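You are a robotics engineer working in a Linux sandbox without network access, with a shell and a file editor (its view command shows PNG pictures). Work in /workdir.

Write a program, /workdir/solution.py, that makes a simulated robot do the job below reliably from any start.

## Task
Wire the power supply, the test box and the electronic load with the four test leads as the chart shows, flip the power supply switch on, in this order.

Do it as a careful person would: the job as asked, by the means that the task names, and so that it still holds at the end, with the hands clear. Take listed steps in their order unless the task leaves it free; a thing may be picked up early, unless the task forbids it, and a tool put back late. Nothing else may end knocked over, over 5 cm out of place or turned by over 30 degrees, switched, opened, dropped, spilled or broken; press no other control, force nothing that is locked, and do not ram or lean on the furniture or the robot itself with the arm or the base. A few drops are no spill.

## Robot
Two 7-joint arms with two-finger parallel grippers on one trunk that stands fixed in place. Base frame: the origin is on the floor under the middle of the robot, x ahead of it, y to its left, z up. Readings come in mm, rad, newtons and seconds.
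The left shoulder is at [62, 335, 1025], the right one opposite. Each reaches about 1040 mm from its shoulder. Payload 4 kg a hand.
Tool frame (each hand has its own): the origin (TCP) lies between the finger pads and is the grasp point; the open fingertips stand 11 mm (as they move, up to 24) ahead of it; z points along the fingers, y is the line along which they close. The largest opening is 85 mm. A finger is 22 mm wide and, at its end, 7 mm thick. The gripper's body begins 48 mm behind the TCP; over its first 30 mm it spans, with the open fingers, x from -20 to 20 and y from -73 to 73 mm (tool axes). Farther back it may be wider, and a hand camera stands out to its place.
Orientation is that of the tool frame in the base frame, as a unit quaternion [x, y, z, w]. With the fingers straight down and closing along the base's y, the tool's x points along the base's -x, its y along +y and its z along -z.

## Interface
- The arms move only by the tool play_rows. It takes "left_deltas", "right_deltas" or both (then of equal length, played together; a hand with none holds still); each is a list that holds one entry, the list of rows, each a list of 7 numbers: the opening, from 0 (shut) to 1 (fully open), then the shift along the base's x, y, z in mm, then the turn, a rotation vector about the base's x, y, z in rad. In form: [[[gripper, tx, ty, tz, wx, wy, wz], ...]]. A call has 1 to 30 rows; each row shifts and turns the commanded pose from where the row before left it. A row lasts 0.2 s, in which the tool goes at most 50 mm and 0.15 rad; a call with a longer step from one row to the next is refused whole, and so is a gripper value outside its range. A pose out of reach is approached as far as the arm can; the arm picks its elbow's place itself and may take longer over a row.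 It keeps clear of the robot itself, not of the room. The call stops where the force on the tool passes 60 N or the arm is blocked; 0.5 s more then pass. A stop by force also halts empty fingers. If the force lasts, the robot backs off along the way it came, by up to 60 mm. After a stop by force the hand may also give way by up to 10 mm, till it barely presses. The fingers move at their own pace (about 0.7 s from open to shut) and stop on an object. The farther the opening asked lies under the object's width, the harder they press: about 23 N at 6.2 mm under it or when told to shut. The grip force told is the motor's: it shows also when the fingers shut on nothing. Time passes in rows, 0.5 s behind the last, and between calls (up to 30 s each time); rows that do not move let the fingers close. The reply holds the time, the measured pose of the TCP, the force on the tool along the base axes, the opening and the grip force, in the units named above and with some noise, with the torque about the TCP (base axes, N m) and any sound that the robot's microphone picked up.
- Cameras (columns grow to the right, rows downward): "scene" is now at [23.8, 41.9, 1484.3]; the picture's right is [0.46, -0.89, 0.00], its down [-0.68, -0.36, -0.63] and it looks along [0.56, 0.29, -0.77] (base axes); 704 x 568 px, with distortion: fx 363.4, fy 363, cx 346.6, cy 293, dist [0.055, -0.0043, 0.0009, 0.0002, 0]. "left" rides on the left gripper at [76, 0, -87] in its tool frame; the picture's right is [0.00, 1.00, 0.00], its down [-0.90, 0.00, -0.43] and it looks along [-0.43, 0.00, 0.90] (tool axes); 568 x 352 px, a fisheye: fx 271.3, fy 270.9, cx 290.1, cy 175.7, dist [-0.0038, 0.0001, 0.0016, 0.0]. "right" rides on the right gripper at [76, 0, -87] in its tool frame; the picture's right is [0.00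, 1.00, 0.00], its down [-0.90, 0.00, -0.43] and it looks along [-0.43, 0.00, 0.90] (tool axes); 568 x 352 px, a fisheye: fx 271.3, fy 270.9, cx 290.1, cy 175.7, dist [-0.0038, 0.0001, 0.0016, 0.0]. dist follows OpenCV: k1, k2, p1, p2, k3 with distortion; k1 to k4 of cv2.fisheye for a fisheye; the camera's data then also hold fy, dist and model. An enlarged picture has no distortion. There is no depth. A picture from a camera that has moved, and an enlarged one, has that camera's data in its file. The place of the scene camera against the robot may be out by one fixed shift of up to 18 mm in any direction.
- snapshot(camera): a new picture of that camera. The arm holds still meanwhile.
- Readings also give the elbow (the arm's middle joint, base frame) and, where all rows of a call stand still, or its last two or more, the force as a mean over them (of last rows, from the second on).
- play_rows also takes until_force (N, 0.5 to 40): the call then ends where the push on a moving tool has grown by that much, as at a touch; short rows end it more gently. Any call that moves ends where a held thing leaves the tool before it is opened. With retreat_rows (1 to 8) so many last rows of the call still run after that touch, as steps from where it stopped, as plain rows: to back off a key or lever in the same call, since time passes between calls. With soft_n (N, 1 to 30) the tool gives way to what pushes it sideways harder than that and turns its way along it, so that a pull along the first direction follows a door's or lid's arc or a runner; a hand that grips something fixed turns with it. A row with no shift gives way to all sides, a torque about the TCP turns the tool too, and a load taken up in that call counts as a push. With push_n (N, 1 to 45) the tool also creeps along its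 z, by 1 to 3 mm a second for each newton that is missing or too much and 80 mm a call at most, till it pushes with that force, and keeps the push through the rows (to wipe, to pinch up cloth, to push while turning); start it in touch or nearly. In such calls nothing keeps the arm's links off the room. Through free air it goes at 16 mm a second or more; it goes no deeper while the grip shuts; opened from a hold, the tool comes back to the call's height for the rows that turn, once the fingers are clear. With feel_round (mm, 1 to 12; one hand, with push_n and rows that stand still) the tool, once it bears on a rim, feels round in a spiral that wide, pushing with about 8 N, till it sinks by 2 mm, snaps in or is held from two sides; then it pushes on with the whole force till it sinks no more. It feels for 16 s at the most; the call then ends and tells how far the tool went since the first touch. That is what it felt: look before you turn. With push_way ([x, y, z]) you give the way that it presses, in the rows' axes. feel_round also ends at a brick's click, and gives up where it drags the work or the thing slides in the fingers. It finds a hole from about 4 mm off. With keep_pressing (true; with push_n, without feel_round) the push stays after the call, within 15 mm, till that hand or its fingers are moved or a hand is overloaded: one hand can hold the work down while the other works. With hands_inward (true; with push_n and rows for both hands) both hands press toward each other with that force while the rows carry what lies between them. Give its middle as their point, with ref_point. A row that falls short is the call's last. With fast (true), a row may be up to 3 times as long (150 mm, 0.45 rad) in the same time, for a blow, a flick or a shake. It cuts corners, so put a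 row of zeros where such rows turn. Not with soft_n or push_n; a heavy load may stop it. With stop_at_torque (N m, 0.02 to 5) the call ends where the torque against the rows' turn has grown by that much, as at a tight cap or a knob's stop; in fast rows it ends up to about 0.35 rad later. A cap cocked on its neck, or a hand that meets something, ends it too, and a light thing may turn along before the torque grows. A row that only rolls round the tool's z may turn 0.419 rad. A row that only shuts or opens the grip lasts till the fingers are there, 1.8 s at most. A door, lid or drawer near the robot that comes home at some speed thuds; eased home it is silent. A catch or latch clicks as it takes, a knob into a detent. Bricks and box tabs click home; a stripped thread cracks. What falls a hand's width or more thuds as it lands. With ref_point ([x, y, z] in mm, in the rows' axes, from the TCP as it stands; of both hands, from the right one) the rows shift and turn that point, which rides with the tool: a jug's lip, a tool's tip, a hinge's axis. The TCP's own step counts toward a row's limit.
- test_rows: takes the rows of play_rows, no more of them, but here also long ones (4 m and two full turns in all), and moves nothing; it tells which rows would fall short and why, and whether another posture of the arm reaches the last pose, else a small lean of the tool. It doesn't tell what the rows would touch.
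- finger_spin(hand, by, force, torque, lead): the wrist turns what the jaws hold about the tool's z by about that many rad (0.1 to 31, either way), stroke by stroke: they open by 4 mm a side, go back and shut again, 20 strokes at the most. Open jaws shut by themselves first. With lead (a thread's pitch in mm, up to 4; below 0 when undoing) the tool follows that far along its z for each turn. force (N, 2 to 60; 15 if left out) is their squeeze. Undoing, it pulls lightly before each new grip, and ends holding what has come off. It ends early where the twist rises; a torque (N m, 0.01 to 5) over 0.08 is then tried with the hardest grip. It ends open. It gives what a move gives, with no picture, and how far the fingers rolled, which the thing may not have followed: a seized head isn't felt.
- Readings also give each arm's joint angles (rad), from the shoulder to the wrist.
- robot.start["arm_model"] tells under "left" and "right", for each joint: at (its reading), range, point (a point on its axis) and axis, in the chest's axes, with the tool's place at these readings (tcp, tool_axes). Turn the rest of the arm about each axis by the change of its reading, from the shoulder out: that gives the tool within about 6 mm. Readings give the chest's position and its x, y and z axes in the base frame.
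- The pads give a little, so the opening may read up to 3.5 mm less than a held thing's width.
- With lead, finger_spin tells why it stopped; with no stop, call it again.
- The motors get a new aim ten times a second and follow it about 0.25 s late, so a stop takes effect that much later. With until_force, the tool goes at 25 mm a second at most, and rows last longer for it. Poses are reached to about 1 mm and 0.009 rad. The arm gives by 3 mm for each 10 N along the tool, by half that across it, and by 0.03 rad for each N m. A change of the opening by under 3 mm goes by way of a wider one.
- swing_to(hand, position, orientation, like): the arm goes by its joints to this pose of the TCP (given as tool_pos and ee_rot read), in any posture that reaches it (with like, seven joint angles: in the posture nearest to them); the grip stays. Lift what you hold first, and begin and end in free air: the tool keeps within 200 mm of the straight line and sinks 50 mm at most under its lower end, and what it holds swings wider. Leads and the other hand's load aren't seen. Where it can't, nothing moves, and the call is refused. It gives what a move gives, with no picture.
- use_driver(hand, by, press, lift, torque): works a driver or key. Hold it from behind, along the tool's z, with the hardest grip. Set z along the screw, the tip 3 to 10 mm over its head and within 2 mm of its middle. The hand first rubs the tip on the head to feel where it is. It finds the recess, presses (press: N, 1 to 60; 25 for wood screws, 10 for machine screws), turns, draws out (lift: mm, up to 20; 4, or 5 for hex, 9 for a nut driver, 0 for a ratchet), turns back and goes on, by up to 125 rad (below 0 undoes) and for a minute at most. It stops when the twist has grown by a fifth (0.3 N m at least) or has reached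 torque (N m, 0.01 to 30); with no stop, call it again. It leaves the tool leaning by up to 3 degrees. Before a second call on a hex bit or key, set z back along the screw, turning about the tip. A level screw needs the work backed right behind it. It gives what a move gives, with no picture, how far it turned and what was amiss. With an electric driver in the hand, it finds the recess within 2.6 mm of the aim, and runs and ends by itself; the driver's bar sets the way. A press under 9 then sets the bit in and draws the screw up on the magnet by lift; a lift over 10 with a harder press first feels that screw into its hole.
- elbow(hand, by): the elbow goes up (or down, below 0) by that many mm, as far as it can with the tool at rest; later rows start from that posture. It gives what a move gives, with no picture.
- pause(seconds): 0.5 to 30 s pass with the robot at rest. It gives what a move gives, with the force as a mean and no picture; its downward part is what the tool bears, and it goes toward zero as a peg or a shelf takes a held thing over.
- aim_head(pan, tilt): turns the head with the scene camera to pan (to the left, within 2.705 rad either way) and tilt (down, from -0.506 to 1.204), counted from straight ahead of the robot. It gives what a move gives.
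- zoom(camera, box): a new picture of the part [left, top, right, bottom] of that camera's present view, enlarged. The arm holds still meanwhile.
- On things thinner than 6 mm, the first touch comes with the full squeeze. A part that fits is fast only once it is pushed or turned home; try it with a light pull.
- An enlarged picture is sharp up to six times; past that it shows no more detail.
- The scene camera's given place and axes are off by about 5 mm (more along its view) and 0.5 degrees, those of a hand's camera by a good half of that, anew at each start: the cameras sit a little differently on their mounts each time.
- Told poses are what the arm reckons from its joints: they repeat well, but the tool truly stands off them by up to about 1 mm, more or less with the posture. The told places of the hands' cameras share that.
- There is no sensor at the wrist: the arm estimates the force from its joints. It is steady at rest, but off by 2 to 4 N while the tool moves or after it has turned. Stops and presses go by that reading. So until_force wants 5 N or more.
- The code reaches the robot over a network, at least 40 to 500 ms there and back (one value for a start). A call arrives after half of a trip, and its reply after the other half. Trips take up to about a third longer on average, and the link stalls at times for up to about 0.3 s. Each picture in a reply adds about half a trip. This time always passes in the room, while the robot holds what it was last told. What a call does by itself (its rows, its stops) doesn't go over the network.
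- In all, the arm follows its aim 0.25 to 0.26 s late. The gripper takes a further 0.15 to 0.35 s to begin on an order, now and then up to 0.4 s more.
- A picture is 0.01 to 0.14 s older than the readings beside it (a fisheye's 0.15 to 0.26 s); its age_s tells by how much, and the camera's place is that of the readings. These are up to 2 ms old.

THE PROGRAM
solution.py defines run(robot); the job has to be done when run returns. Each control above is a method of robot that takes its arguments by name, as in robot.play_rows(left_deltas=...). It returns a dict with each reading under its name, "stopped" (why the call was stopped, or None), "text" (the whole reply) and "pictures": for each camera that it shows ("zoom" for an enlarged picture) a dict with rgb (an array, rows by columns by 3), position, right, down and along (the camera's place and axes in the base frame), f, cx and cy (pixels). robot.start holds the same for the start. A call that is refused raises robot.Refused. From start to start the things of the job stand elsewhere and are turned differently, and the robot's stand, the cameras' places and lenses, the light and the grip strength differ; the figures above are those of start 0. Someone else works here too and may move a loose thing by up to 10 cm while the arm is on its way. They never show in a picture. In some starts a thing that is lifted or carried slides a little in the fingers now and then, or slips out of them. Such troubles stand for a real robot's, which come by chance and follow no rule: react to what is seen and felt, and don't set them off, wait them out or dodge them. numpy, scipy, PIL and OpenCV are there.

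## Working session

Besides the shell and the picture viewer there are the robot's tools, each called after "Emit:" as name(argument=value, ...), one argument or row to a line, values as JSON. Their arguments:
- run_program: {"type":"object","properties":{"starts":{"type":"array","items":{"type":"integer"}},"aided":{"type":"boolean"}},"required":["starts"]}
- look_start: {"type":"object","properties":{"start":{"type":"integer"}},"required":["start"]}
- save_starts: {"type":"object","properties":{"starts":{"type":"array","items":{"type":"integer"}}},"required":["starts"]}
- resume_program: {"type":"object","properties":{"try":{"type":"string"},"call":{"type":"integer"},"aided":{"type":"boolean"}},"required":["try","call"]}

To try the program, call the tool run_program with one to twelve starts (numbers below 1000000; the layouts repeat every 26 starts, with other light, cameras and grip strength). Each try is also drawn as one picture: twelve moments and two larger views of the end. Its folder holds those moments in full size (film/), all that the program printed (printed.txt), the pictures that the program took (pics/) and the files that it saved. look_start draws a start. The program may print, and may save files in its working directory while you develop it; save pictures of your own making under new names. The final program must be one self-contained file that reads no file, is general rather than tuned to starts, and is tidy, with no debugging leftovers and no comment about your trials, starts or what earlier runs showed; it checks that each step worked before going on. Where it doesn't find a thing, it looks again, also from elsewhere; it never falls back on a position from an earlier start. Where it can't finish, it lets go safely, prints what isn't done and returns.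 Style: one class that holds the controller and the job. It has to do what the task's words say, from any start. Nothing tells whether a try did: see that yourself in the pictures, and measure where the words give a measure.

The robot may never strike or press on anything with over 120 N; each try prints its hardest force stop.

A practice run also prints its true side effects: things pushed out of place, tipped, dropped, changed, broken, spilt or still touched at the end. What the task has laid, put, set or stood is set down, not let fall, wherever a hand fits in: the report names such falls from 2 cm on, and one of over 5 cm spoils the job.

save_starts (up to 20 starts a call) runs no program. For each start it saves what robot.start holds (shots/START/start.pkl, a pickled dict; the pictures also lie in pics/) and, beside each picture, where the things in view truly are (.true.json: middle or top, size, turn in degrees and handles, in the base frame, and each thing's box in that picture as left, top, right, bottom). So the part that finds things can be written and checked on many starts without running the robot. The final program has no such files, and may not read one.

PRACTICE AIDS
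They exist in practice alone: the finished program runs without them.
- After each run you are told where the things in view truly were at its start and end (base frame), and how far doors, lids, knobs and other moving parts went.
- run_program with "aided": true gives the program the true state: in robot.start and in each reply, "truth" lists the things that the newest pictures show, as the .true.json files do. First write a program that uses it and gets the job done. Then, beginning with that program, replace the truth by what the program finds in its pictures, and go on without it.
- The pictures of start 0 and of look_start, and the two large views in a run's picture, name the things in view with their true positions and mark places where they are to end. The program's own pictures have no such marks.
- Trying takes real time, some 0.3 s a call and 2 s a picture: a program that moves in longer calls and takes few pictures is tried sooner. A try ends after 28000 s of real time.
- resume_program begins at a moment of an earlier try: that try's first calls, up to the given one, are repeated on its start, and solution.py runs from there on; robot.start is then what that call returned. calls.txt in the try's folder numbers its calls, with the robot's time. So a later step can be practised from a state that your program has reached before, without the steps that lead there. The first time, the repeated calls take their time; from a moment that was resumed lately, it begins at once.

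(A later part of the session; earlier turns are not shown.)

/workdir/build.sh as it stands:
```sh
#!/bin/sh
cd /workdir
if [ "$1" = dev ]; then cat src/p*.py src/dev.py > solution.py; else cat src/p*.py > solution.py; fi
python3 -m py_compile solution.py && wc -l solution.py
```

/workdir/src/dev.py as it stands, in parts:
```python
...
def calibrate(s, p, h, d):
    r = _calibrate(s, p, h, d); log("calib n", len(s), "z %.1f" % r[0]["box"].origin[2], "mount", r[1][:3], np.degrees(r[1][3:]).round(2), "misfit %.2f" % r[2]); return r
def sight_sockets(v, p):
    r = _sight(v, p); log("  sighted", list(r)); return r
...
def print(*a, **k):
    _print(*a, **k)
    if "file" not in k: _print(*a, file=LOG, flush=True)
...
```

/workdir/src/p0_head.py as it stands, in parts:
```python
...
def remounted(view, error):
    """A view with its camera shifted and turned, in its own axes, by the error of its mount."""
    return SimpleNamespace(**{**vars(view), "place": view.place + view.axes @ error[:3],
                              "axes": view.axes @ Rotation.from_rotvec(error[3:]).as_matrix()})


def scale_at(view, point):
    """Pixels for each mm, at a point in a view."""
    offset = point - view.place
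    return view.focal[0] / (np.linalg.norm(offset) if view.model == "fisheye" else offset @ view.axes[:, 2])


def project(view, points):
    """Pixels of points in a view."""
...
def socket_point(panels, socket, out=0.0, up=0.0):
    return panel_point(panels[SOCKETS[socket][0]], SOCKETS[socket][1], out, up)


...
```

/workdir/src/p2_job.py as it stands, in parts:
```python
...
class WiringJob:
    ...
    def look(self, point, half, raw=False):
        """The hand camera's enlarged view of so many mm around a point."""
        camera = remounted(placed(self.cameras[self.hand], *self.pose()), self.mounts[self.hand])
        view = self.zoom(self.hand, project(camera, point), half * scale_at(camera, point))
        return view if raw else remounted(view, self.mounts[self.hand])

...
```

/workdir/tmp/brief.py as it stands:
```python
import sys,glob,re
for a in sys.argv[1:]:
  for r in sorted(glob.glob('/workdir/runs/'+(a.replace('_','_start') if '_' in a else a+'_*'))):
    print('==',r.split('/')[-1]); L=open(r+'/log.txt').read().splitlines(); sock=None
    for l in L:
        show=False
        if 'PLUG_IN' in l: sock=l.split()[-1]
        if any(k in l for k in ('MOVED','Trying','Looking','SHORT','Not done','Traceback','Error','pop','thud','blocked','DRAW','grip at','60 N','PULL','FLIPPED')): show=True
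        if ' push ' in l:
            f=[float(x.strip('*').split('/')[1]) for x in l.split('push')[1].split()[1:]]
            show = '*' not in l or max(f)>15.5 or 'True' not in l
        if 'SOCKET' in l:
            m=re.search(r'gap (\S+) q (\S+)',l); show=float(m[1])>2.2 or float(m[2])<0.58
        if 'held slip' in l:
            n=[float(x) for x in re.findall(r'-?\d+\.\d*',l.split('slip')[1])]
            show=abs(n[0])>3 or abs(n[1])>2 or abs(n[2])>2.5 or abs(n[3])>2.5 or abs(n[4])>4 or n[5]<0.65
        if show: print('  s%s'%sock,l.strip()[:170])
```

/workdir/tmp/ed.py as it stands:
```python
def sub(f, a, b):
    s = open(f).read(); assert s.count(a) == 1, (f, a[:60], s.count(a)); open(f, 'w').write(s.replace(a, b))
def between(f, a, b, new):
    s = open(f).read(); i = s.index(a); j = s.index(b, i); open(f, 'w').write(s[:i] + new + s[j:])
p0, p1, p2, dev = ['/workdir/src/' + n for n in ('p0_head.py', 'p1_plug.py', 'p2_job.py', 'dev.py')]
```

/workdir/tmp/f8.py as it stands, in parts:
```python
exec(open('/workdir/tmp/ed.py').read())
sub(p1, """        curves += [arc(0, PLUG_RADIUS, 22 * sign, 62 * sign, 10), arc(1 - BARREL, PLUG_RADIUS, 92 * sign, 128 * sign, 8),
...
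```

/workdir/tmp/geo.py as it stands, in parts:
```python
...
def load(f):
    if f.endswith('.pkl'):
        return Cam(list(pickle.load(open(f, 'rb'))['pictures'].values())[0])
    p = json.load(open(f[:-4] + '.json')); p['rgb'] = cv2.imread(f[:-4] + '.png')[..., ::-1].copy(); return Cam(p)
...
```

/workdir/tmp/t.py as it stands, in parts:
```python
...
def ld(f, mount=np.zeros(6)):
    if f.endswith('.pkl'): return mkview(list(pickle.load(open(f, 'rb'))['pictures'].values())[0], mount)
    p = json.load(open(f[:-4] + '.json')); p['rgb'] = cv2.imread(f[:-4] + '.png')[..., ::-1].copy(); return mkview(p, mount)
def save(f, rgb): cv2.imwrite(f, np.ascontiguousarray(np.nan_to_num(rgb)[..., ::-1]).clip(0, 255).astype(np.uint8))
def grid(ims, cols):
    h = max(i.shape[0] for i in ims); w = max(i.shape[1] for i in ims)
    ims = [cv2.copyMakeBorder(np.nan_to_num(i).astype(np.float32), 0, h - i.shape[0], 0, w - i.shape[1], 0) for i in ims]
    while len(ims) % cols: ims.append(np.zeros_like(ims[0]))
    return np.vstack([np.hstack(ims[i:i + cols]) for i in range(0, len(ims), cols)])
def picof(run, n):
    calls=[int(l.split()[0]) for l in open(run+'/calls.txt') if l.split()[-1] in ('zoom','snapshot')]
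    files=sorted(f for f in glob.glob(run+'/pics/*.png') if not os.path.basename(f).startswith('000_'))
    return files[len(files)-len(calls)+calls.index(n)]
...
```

View /workdir/runs/026_start80914/film.png

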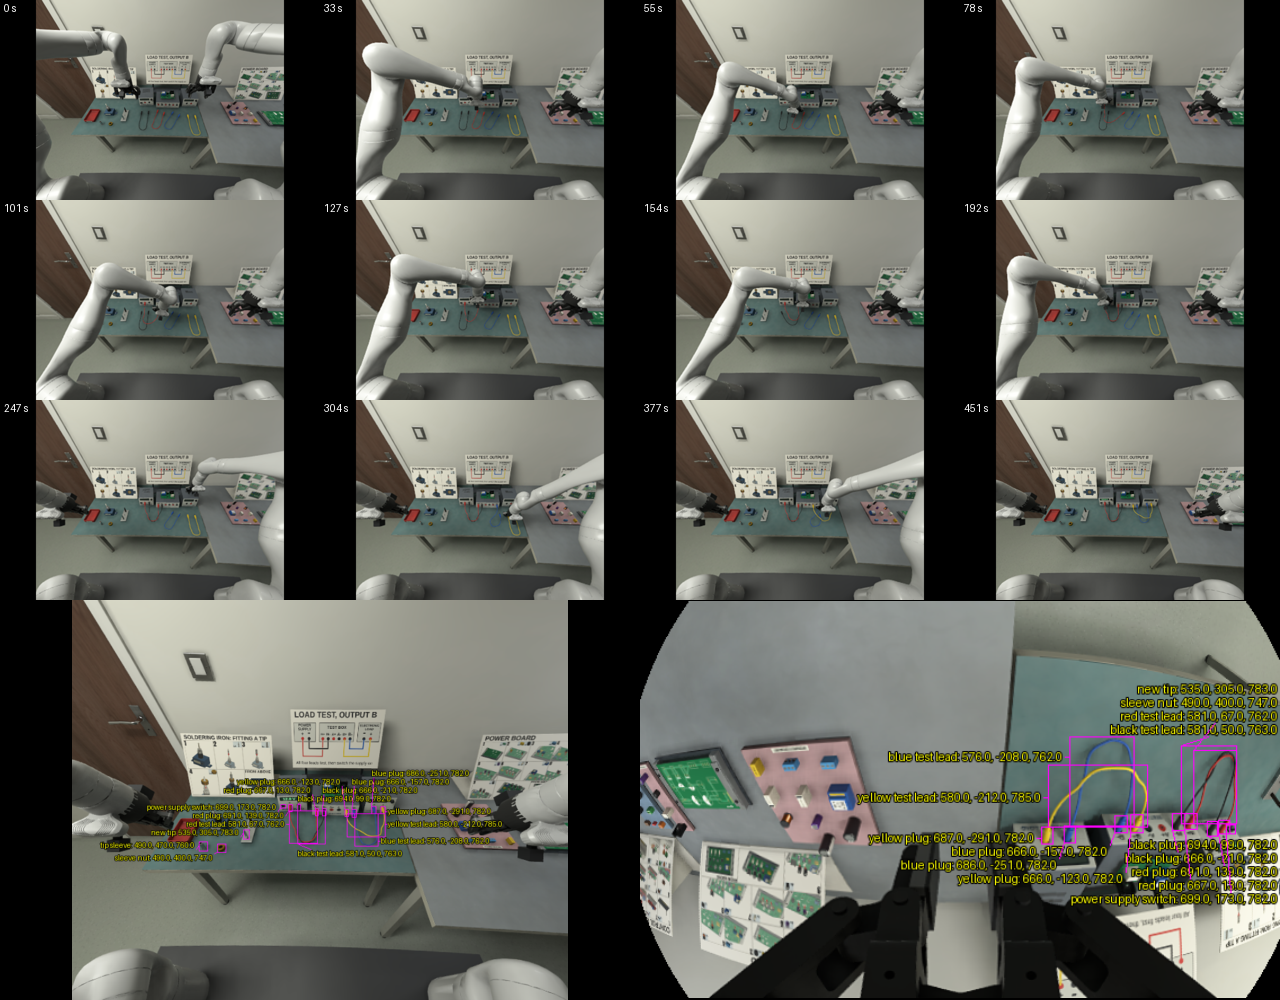

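```bash
cd /workdir && cat > tmp/sv.py <<'EOF'
exec(open('/workdir/tmp/t.py').read())
r='/workdir/runs/026_start81879'
calls=[int(l.split()[0]) for l in open(r+'/calls.txt') if l.split()[-1]=='zoom']
P={n:SimpleNamespace(origin=np.array(o),yaw=np.radians(y)) for n,o,y in (('supply',[699.1,192.3,778.2],-1.5),('box',[683.6,57.3,778.2],-0.1),('load',[700.2,-201.5,778.2],-1.6))}
ims=[]
for lo,hi in ((12,21),(28,37)):
    S=[]
    for n in calls:
        if lo<=n<=hi:
            v=ld(picof(r,n)); px=sight_sockets(v,P); S+=[(v,s,p) for s,p in px.items()]; v.n=n
            im=v.rgb.copy()
            for s,p in px.items(): cv2.circle(im,tuple(int(x) for x in p),3,(0,255,0),-1)
            ims.append(cv2.resize(im,(380,380),interpolation=cv2.INTER_AREA))
    p,m,f=calibrate(S,P,782.4,0.1); print(f,m)
    for v,s,px in S:
        q=socket_point(p,s); print(v.n,s,((project(remounted(v,m),q)-px)/scale_at(v,q)).round(1),end=' | ')
    print()
save('/workdir/tmp/a.png',grid(ims,4))
EOF
python3 tmp/sv.py; sed -n 9,40p runs/026_start81879/calls.txt | tr '\n' ';'; grep -h "^calib" runs/02[246]_*/log.txt | awk '{print $NF}' | sort -n | awk '{a[NR]=$1} END{print NR, a[1], a[int(NR/2)], a[int(NR*.9)], a[NR-4],a[NR-3],a[NR-2],a[NR]}'
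```

```text
0.8088330079964445 [ 2.91  3.65 -4.16  0.01  0.    0.  ]
13 0 [-1.9 -0.1] | 13 1 [-2.  -0.2] | 13 2 [-1.8 -0.4] | 13 3 [-2.  -0.5] | 13 4 [-2.2 -0.5] | 13 5 [-2.5 -0.6] | 15 1 [-0.   0.1] | 15 2 [0.  0.2] | 15 3 [-0.   0.1] | 15 4 [-0.1  0.1] | 15 5 [-0.1  0.1] | 17 0 [ 0.4 -0. ] | 17 1 [ 0.3 -0. ] | 17 2 [ 0.5 -0. ] | 17 3 [0.4 0. ] | 17 4 [0.3 0. ] | 17 5 [0.2 0.1] | 17 6 [0.2 0.1] | 19 0 [0.1 0. ] | 19 1 [0.  0.1] | 19 2 [0.2 0.2] | 19 3 [0.  0.4] | 
0.32412338534531454 [ 1.89  4.59 -4.22  0.01  0.01  0.  ]
29 0 [ 0.1 -0. ] | 29 1 [ 0.1 -0.2] | 29 2 [ 0.1 -0.2] | 29 3 [ 0.  -0.2] | 29 4 [-0.1 -0.1] | 29 5 [-0.4 -0.1] | 31 1 [-0.3  0.2] | 31 2 [-0.2  0.2] | 31 3 [-0.2  0.1] | 31 4 [-0.2  0.1] | 31 5 [-0.1  0.2] | 33 0 [ 0.1 -0.3] | 33 1 [ 0.2 -0.4] | 33 2 [ 0.5 -0.3] | 33 3 [ 0.5 -0.2] | 33 4 [ 0.4 -0.2] | 33 5 [ 0.2 -0.1] | 33 6 [ 0. -0.] | 35 0 [-0.   0.5] | 35 1 [-0.1  0.6] | 35 2 [-0.1  0.9] | 35 3 [-0.4  1.2] | 
9 20.9 s swing_to;10 24.5 s play_rows;11 24.6 s zoom;12 26.1 s play_rows;13 26.2 s zoom;14 28.3 s play_rows;15 28.4 s zoom;16 30.6 s play_rows;17 30.6 s zoom;18 32.8 s play_rows;19 32.9 s zoom;20 35.0 s play_rows;21 36.2 s play_rows;22 38.6 s play_rows;23 39.6 s play_rows;24 41.9 s play_rows;25 43.5 s play_rows;26 45.7 s play_rows;27 45.7 s zoom;28 47.6 s play_rows;29 47.7 s zoom;30 49.8 s play_rows;31 49.9 s zoom;32 52.0 s play_rows;33 52.1 s zoom;34 54.3 s play_rows;35 54.4 s zoom;36 56.5 s play_rows;37 57.7 s play_rows;38 60.3 s play_rows;39 61.3 s play_rows;40 63.5 s play_rows;136 0.06 0.19 0.38 0.57 0.57 0.59 0.81
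```

```bash
cd /workdir && sed -n 5,30p runs/026_start81879/joints.txt | cut -c1-82; python3 - <<'EOF'
import json,glob
for f in sorted(glob.glob('/workdir/runs/026_start81879/pics/*zoom*.json'))[3:13]:
    d=json.load(open(f)); print(f.split('/')[-1], d.get('age_s'), d['position'])
EOF
for r in runs/026_*; do echo -n "${r##*start}: "; grep "^calib" $r/log.txt | awk '{printf "%s ", $NF}'; python3 -c "
import json,glob,numpy as np
a=[json.load(open(f)).get('age_s') for f in sorted(glob.glob('$r/pics/*zoom*.json'))[4:]]
t=[float(l.split()[1]) for l in open('$r/calls.txt')]; k=[l.split()[-1] for l in open('$r/calls.txt')]
print('age',np.mean([x for x in a if x]).round(2) if any(a) else None,'trip',np.median([t[i]-t[i-1] for i in range(1,len(t)) if k[i]=='zoom']).round(2))"; done
```

```text
9 [-1.88, 0.49, -1.98, 2.05, -2.57, -0.99, -0.32] [388.3, 422.6, 1035.2] [-1.28, 0
10 [0.28, 0.85, -0.86, 1.15, -2.21, -1.23, -1.14] [616.7, -20.7, 963.2] [-1.28, 0.
12 [0.12, 1.01, -0.9, 0.88, -2.32, -1.4, -0.78] [677.9, 72.3, 926.9] [-1.28, 0.32,
14 [0.33, 0.93, -0.68, 1.06, -2.19, -1.33, -1.64] [651.4, 43.9, 920.8] [-1.28, 0.3
16 [0.14, 0.71, -0.72, 1.7, -1.85, -0.8, -1.56] [615.4, 71.5, 907.6] [-1.28, 0.32,
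18 [-0.24, 0.92, -1.13, 1.44, -2.15, -0.95, -0.4] [650.4, 100.5, 919.7] [-1.28, 0.
20 [-0.13, 0.95, -0.9, 1.23, -2.16, -1.04, -0.82] [721.0, 174.4, 898.8] [-1.28, 0.
21 [-0.13, 0.96, -0.88, 1.24, -2.14, -1.0, -0.84] [721.8, 174.6, 882.3] [-1.28, 0.
22 [-0.13, 0.98, -0.87, 1.26, -2.13, -0.98, -0.85] [721.4, 174.8, 871.2] [-1.28, 0
23 [-0.13, 0.94, -0.89, 1.23, -2.16, -1.04, -0.82] [721.3, 175.0, 901.1] [-1.28, 0
24 [-0.13, 0.94, -0.89, 1.23, -2.16, -1.04, -0.82] [721.3, 175.0, 900.9] [-1.28, 0
25 [-0.15, 0.87, -0.93, 1.23, -2.22, -1.1, -0.79] [704.2, 175.4, 947.8] [-1.28, 0.
26 [0.28, 0.84, -0.86, 1.17, -2.21, -1.22, -1.15] [609.8, -23.9, 960.2] [-1.28, 0.
28 [0.12, 1.01, -0.89, 0.89, -2.32, -1.39, -0.79] [677.6, 71.0, 926.4] [-1.28, 0.3
30 [0.34, 0.93, -0.68, 1.05, -2.2, -1.33, -1.64] [650.4, 41.8, 921.1] [-1.28, 0.32
32 [0.15, 0.7, -0.71, 1.7, -1.86, -0.79, -1.56] [616.1, 70.7, 907.6] [-1.28, 0.32,
34 [-0.23, 0.92, -1.13, 1.43, -2.16, -0.96, -0.39] [651.1, 99.2, 920.2] [-1.28, 0.
36 [-0.13, 0.94, -0.89, 1.23, -2.16, -1.03, -0.82] [720.2, 174.0, 899.5] [-1.28, 0
37 [-0.13, 0.96, -0.87, 1.25, -2.14, -1.0, -0.84] [720.5, 174.1, 883.5] [-1.28, 0.
38 [-0.13, 0.97, -0.86, 1.26, -2.13, -0.98, -0.85] [720.6, 174.9, 870.9] [-1.28, 0
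39 [-0.13, 0.94, -0.88, 1.23, -2.16, -1.03, -0.81] [720.4, 173.7, 900.6] [-1.28, 0
40 [-0.22, 0.84, -0.86, 1.56, -2.12, -0.85, -0.98] [652.2, 196.1, 868.9] [-1.28, 0
42 [-0.14, 0.85, -0.84, 1.54, -2.1, -0.86, -1.04] [649.1, 158.1, 869.4] [-1.28, 0.
44 [0.09, 0.89, -0.82, 1.42, -2.1, -0.96, -1.2] [634.1, 60.5, 869.4] [-1.29, 0.32,
46 [0.17, 0.92, -0.81, 1.35, -2.11, -1.0, -1.21] [635.2, 26.9, 869.2] [-1.29, 0.32
48 [-0.02, 0.79, -1.0, 1.08, -2.49, -1.56, -0.82] [568.2, 111.9, 1015.1] [-1.28, 0
013_zoom.json 0.239 [515.2, -20.3, 1018.1]
016_zoom.json 0.245 [590.2, 72.5, 1001.7]
018_zoom.json 0.256 [566.1, -15.0, 971.5]
020_zoom.json 0.224 [503.8, 71.2, 937.3]
023_zoom.json 0.241 [565.8, 159.5, 970.6]
033_zoom.json 0.238 [508.4, -23.6, 1015.1]
035_zoom.json 0.247 [589.3, 70.7, 1000.6]
037_zoom.json 0.224 [565.3, -16.9, 972.1]
040_zoom.json 0.248 [504.5, 70.4, 938.0]
042_zoom.json 0.256 [566.8, 158.8, 971.1]
78026: 0.15 0.21 0.20 0.42 age 0.2 trip 0.1
79006: 0.07 0.14 0.25 0.29 age 0.23 trip 0.1
79951: 0.17 0.23 0.23 0.25 age 0.19 trip 0.2
80914: 0.11 0.14 0.26 0.25 age 0.21 trip 0.2
81879: 0.79 0.81 0.32 0.32 0.38 0.39 age 0.23 trip 0.1
82842: 0.09 0.09 0.29 0.59 age 0.19 trip 0.1
83805: 0.15 0.16 0.15 0.16 age 0.21 trip 0.2
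84768: 0.32 0.49 0.21 0.22 age 0.21 trip 0.1
85732: 0.19 0.28 0.13 0.17 age 0.22 trip 0.1
86696: 0.07 0.21 0.07 0.07 age 0.21 trip 0.4
87660: 0.44 0.44 0.18 0.18 age 0.21 trip 0.2
88623: 0.38 0.40 0.22 0.24 age 0.21 trip 0.1
```

```bash
cd /workdir && python3 - <<'EOF'
exec(open('/workdir/tmp/ed.py').read())
sub(p2, '''        """The hand camera's enlarged view of so many mm around a point."""
''', '''        """The hand camera's enlarged view of so many mm around a point, once the arm has come to rest."""
        self.now = self.robot.pause(seconds=0.5)
''')
EOF
./build.sh dev; python3 -c "print([26*(5003+41*i)+l for i,l in enumerate([5,6,3,4,9,11,13,16,17,19,20,21])])"
```

```text
1406 solution.py
[130083, 131150, 132213, 133280, 134351, 135419, 136487, 137556, 138623, 139691, 140758, 141825]
```

Emit:
run_program(
  starts=[81879,82842,87660],
  aided=true,
)

```text
start 81879: the program ran to its end; ended at 490 s after 351 calls; force stops 0; side effects: none; picture: runs/027_start81879/film.png
truly, at the start (base frame, mm): black test lead middle [499.0, 170.0, 743.0]; black plug middle [605.0, 170.0, 746.0], turned -107.0 degrees; black plug middle [593.0, 109.0, 746.0], turned -107.0 degrees; red test lead middle [477.0, 14.0, 743.0]; red plug middle [586.0, 44.0, 746.0], turned -90.0 degrees; red plug middle [578.0, -18.0, 746.0], turned -90.0 degrees; blue test lead middle [461.0, -119.0, 743.0]; blue plug middle [553.0, -64.0, 746.0], turned -76.0 degrees; blue plug middle [572.0, -123.0, 746.0], turned -76.0 degrees; yellow test lead middle [497.0, -260.0, 743.0]; yellow plug middle [600.0, -216.0, 746.0], turned -83.0 degrees; yellow plug middle [602.0, -278.0, 746.0], turned -83.0 degrees; power supply switch middle [694.0, 229.0, 782.0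], turned to -12.0 degrees (shut -12.0, open 12.0); test box middle [755.0, -25.0, 801.0], turned -90.0 degrees; electronic load middle [767.0, -226.0, 792.0], turned -91.0 degrees; new tip middle [535.0, 355.0, 783.0], turned -90.0 degrees
truly, at the end (base frame, mm): black test lead middle [579.0, 107.0, 763.0]; black plug middle [683.0, 155.0, 782.0], turned -91.0 degrees; black plug middle [669.0, 26.0, 782.0], turned -90.0 degrees; red test lead middle [578.0, 123.0, 765.0]; red plug middle [684.0, 195.0, 782.0], turned -91.0 degrees; red plug middle [669.0, 60.0, 782.0], turned -90.0 degrees; blue test lead middle [577.0, -160.0, 764.0]; blue plug middle [669.0, -110.0, 782.0], turned -90.0 degrees; blue plug middle [686.0, -198.0, 782.0], turned -91.0 degrees; yellow test lead middle [582.0, -161.0, 762.0]; yellow plug middle [669.0, -76.0, 782.0], turned -90.0 degrees; yellow plug middle [685.0, -238.0, 782.0], turned -92.0 degrees; power supply switch middle [694.0, 228.0, 782.0], turned to 12.0 degrees (shut -12.0, open 12.0); new tip middle [535.0, 355.0, 783.0], turned -90.0 degrees; sleeve nut middle [490.0, 450.0, 747.0], turned -90.0 degrees; tip sleeve middle [490.0, 520.0, 760.0], turned -90.0 degrees
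truly, parts that move: power supply switch turns from -12 (shut) to 12 (open) degrees: -12 at the start, -12 to 12 on the way, 12 at the end
end [#351 t490 l] [0, 1, 2, 3, 6, 7, 8, 9] real 831

start 82842: the program ran to its end; ended at 460 s after 341 calls; force stops 0; side effects: none; picture: runs/027_start82842/film.png
truly, at the start (base frame, mm): black test lead middle [448.0, 118.0, 743.0]; black plug middle [544.0, 163.0, 746.0], turned -82.0 degrees; black plug middle [559.0, 102.0, 746.0], turned -82.0 degrees; red test lead middle [446.0, 31.0, 743.0]; red plug middle [558.0, 27.0, 746.0], turned -107.0 degrees; red plug middle [532.0, -29.0, 746.0], turned -107.0 degrees; blue test lead middle [474.0, -108.0, 743.0]; blue plug middle [581.0, -104.0, 746.0], turned -105.0 degrees; blue plug middle [569.0, -165.0, 746.0], turned -105.0 degrees; yellow test lead middle [433.0, -257.0, 743.0]; yellow plug middle [533.0, -206.0, 746.0], turned -79.0 degrees; yellow plug middle [539.0, -268.0, 746.0], turned -79.0 degrees; power supply switch middle [628.0, 170.0, 782.0], turned to -12.0 degrees (shut -12.0, open 12.0); new tip middle [485.0, 305.0, 783.0], turned -90.0 degrees; burnt tip middle [565.0, 305.0, 783.0], turned -90.0 degrees; tip stand middle [525.0, 305.0, 751.0], turned 0.0 degrees
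truly, at the end (base frame, mm): black test lead middle [520.0, 45.0, 764.0]; black plug middle [619.0, 96.0, 782.0], turned -90.0 degrees; black plug middle [618.0, -27.0, 782.0], turned -90.0 degrees; red test lead middle [521.0, 60.0, 763.0]; red plug middle [619.0, 136.0, 782.0], turned -90.0 degrees; red plug middle [618.0, 7.0, 782.0], turned -90.0 degrees; blue test lead middle [517.0, -204.0, 763.0]; blue plug middle [618.0, -163.0, 782.0], turned -90.0 degrees; blue plug middle [618.0, -246.0, 782.0], turned -90.0 degrees; yellow test lead middle [522.0, -211.0, 764.0]; yellow plug middle [618.0, -129.0, 782.0], turned -89.0 degrees; yellow plug middle [619.0, -286.0, 782.0], turned -90.0 degrees; power supply switch middle [628.0, 170.0, 782.0], turned to 12.0 degrees (shut -12.0, open 12.0); tip sleeve middle [440.0, 470.0, 760.0], turned -90.0 degrees; sleeve nut middle [440.0, 400.0, 747.0], turned -90.0 degrees; new tip middle [485.0, 305.0, 783.0], turned -90.0 degrees
truly, parts that move: power supply switch turns from -12 (shut) to 12 (open) degrees: -12 at the start, -12 to 12 on the way, 12 at the end
end [#341 t460 l] [0, 1, 2, 3, 6, 7, 8, 9] real 771

start 87660: the program ran to its end; ended at 492 s after 340 calls; force stops 0; side effects: none; picture: runs/027_start87660/film.png
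truly, at the start (base frame, mm): black test lead middle [519.0, 147.0, 743.0]; black plug middle [614.0, 195.0, 746.0], turned -80.0 degrees; black plug middle [630.0, 135.0, 746.0], turned -80.0 degrees; red test lead middle [493.0, 64.0, 743.0]; red plug middle [602.0, 94.0, 746.0], turned -90.0 degrees; red plug middle [593.0, 32.0, 746.0], turned -90.0 degrees; blue test lead middle [462.0, -87.0, 743.0]; blue plug middle [564.0, -53.0, 746.0], turned -89.0 degrees; blue plug middle [569.0, -115.0, 746.0], turned -89.0 degrees; yellow test lead middle [455.0, -246.0, 743.0]; yellow plug middle [557.0, -199.0, 746.0], turned -81.0 degrees; yellow plug middle [561.0, -261.0, 746.0], turned -81.0 degrees; power supply switch middle [692.0, 217.0, 782.0], turned to -12.0 degrees (shut -12.0, open 12.0); electronic load middle [750.0, -222.0, 792.0], turned -90.0 degrees; new tip middle [535.0, 355.0, 783.0], turned -90.0 degrees; test box middle [755.0, -25.0, 801.0], turned -90.0 degrees
truly, at the end (base frame, mm): black test lead middle [579.0, 99.0, 766.0]; black plug middle [687.0, 142.0, 782.0], turned -87.0 degrees; black plug middle [669.0, 26.0, 782.0], turned -90.0 degrees; red test lead middle [578.0, 113.0, 763.0]; red plug middle [685.0, 182.0, 782.0], turned -87.0 degrees; red plug middle [669.0, 60.0, 782.0], turned -90.0 degrees; blue test lead middle [568.0, -149.0, 762.0]; blue plug middle [669.0, -110.0, 782.0], turned -90.0 degrees; blue plug middle [669.0, -196.0, 782.0], turned -90.0 degrees; yellow test lead middle [572.0, -159.0, 766.0]; yellow plug middle [669.0, -76.0, 782.0], turned -90.0 degrees; yellow plug middle [669.0, -236.0, 782.0], turned -90.0 degrees; power supply switch middle [692.0, 216.0, 782.0], turned to 12.0 degrees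 (shut -12.0, open 12.0); new tip middle [535.0, 355.0, 783.0], turned -90.0 degrees; sleeve nut middle [490.0, 450.0, 747.0], turned -90.0 degrees; tip sleeve middle [490.0, 520.0, 760.0], turned -90.0 degrees
truly, parts that move: power supply switch turns from -12 (shut) to 12 (open) degrees: -12 at the start, -12 to 12 on the way, 12 at the end
end [#340 t492 l] [0, 1, 2, 3, 6, 7, 8, 9] real 806
```

```bash
cd /workdir; for r in runs/027_*; do echo "== ${r##*start}: $(grep '^calib' $r/log.txt | awk '{printf "%s ", $NF}')"; grep -A3 "survey" $r/log.txt | grep err | cut -c1-110; done; python3 tmp/brief.py 027 | grep -v FLIPPED | cut -c1-150; grep -h "guarded" runs/027_start81879/log.txt | head -3
```

```text
== 81879: 0.19 0.19 0.09 0.13 
    supply [696.4 195.8 782.3] -1.6 err [1.1 1.6 0.3] -0.6
    box [680.7  61.7 782.3] -0.2 err [0.7 1.7 0.3] -0.2
    load [ 697.4 -197.6  782.3] -1.6 err [-0.   1.2  0.3] -0.6
    supply [695.  195.7 781.8] -1.6 err [-0.3  1.4 -0.2] -0.6
    box [678.6  61.1 781.8] 0.4 err [-1.4  1.1 -0.2] 0.4
    load [ 697.4 -197.8  781.8] -1.2 err [-0.1  1.  -0.2] -0.2
== 82842: 0.09 0.10 0.08 0.08 
    supply [630.3 136.6 781.9] -0.0 err [ 0.3  0.6 -0.1] -0.0
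    box [629.    7.5 781.9] 0.2 err [-0.   0.5 -0.1] 0.2
    load [ 630.8 -245.1  781.9] 0.0 err [ 0.8  0.9 -0.1] 0.0
    supply [630.  136.7 781.3] -0.0 err [-0.   0.7 -0.7] -0.0
    box [628.6   7.8 781.3] 0.2 err [-0.4  0.8 -0.7] 0.2
    load [ 630.3 -245.1  781.3] 0.1 err [ 0.3  0.9 -0.7] 0.1
== 87660: 0.26 0.27 0.12 0.14 
    supply [696.9 180.3 782.4] 3.0 err [ 1.3 -3.1  0.4] 0.0
    box [680.4  58.3 782.4] -0.5 err [ 0.4 -1.7  0.4] -0.5
    load [ 679.6 -198.   782.4] -0.1 err [-0.4 -2.   0.4] -0.1
    supply [696.2 182.5 781.9] 3.0 err [ 0.8 -0.9 -0.1] 0.0
    box [681.   60.  781.9] -0.4 err [ 1.  -0.  -0.1] -0.4
    load [ 679.2 -196.   781.9] -0.4 err [-0.8  0.  -0.1] -0.4
== 027_start81879
  s9 [#243 t340 r] DRAW blue [ 581.7 -119. ]
  s9 grip at 79 yaw 17 shift [-80.  -16.1   0. ] turn 12
== 027_start82842
== 027_start87660
      guarded [721.4 174.9 870.8] [-0.6  0.5  1.1]
      guarded [667.3 160.6 801.9] [-1.7  0.4 -0.5]
      guarded [667.7 196.1 802.8] [ 0.8 -0.3  1.3]
```

```bash
cd /workdir && cp -r src tmp/src_v6 && ./build.sh && cp solution.py tmp/final_v6.py && python3 tmp/unused.py; awk 'length>120' solution.py; grep -n "open(\|pickle\|truth\|log(\|practice\|^class \|print(" solution.py; grep -n "#" solution.py | cut -c1-150
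```

```text
1231 solution.py
func __init__
46:class Failed(Exception):
342:    red, green, blue = np.moveaxis(np.log((np.nan_to_num(image) + 6) / (mat + 6)), -1, 0)
491:    image = np.log(cv2.GaussianBlur(view.rgb, (0, 0), 1.2) + 25)
647:class WiringJob:
937:            print(f"Looking again: {failure}.")
1179:                print(f"Trying again: {failure}.")
1224:            print(f"Not done: {failure}. The supply is not switched on.",
19:# The ten sockets from left to right, as on the chart: instrument, place along its panel, red or not, label.
24:HOUSINGS = {"supply": (-54, 82, 104), "box": (-23, 193, 122), "load": (-42, 94, 104)}  # from, to, height
26:LEANS = {1: 0.24, 2: -0.24, 7: 0.24, 9: 0.24}  # socket: the lean that keeps the hand off a knob or a neighbour
27:ROCKER = -34.0           # the rocker's pivot along the supply's panel
31:TILT = np.radians(20)    # the fingers slant forward so that the hand stays off the panels
32:HOLD = np.array([23.0, 0.0, -20.2])  # from the TCP to a held plug's front: ahead, to the left, up
33:FINGER_CORNER = np.array([-11.0, 0.0, 24.0])  # the shut fingertips' leading corner, in the tool's axes
34:FINGER_DROP = 26.5       # from the TCP down to the slanted fingers' lowest corner
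36:FINGER_EDGE = 0.1        # a hand camera sees the gripper beyond this slope below its middle
37:FREE_WRIST = [-1.2, 0.5, -1.4, 2.0, -2.4, -0.85, -0.6]  # joint angles that leave the last joint room to turn
38:GIVE = 0.55              # of the arm, in mm for each newton along a plug
39:RELIEF = 0.2             # how far the hand yields sideways while it pushes, in mm for each newton
40:SAFE_PUSH = {"supply": 17.0, "box": 14.5, "load": 17.0}  # newtons that leave an instrument in its place
41:WORK_MARGIN, WORK_DEPTH = 100.0, 290.0  # plugs are looked for up to so far beside and in front of the instruments
42:STANDOFF = PIN + 24      # from a panel to a held plug's front, for aiming
43:CARRY_OUT = 85.0         # the same while the plug is carried along the panels
352:    dark = cv2.morphologyEx(ramp(-shade, 0.05, 0.2), cv2.MORPH_CLOSE, disc(7))  # closed over a barrel's gleam
450:        front += way * 0.6 * PLUG_RADIUS * (sight @ way) / sight[2]  # a slanting view stretches the barrel
556:WELL_HELD = SimpleNamespace(front=HOLD @ tool_axes(0, TILT), way=tool_axes(0, TILT)[0])  # in the tool's axes
658:            self.cameras[hand] = placed(self.cameras[hand], -position @ axes, axes.T)  # kept in the tool's frame
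668:    # Readings and motion
746:    # Pictures
771:    # Finding the instruments and reading the chart
871:    # Finding and picking up plugs
961:        limp = max(np.linalg.norm(lead) / 75 - 1, 0)  # a long stretch of cable passes on a pull, but no push or turn
1014:    # Plugging in
1184:    # Switching on
```

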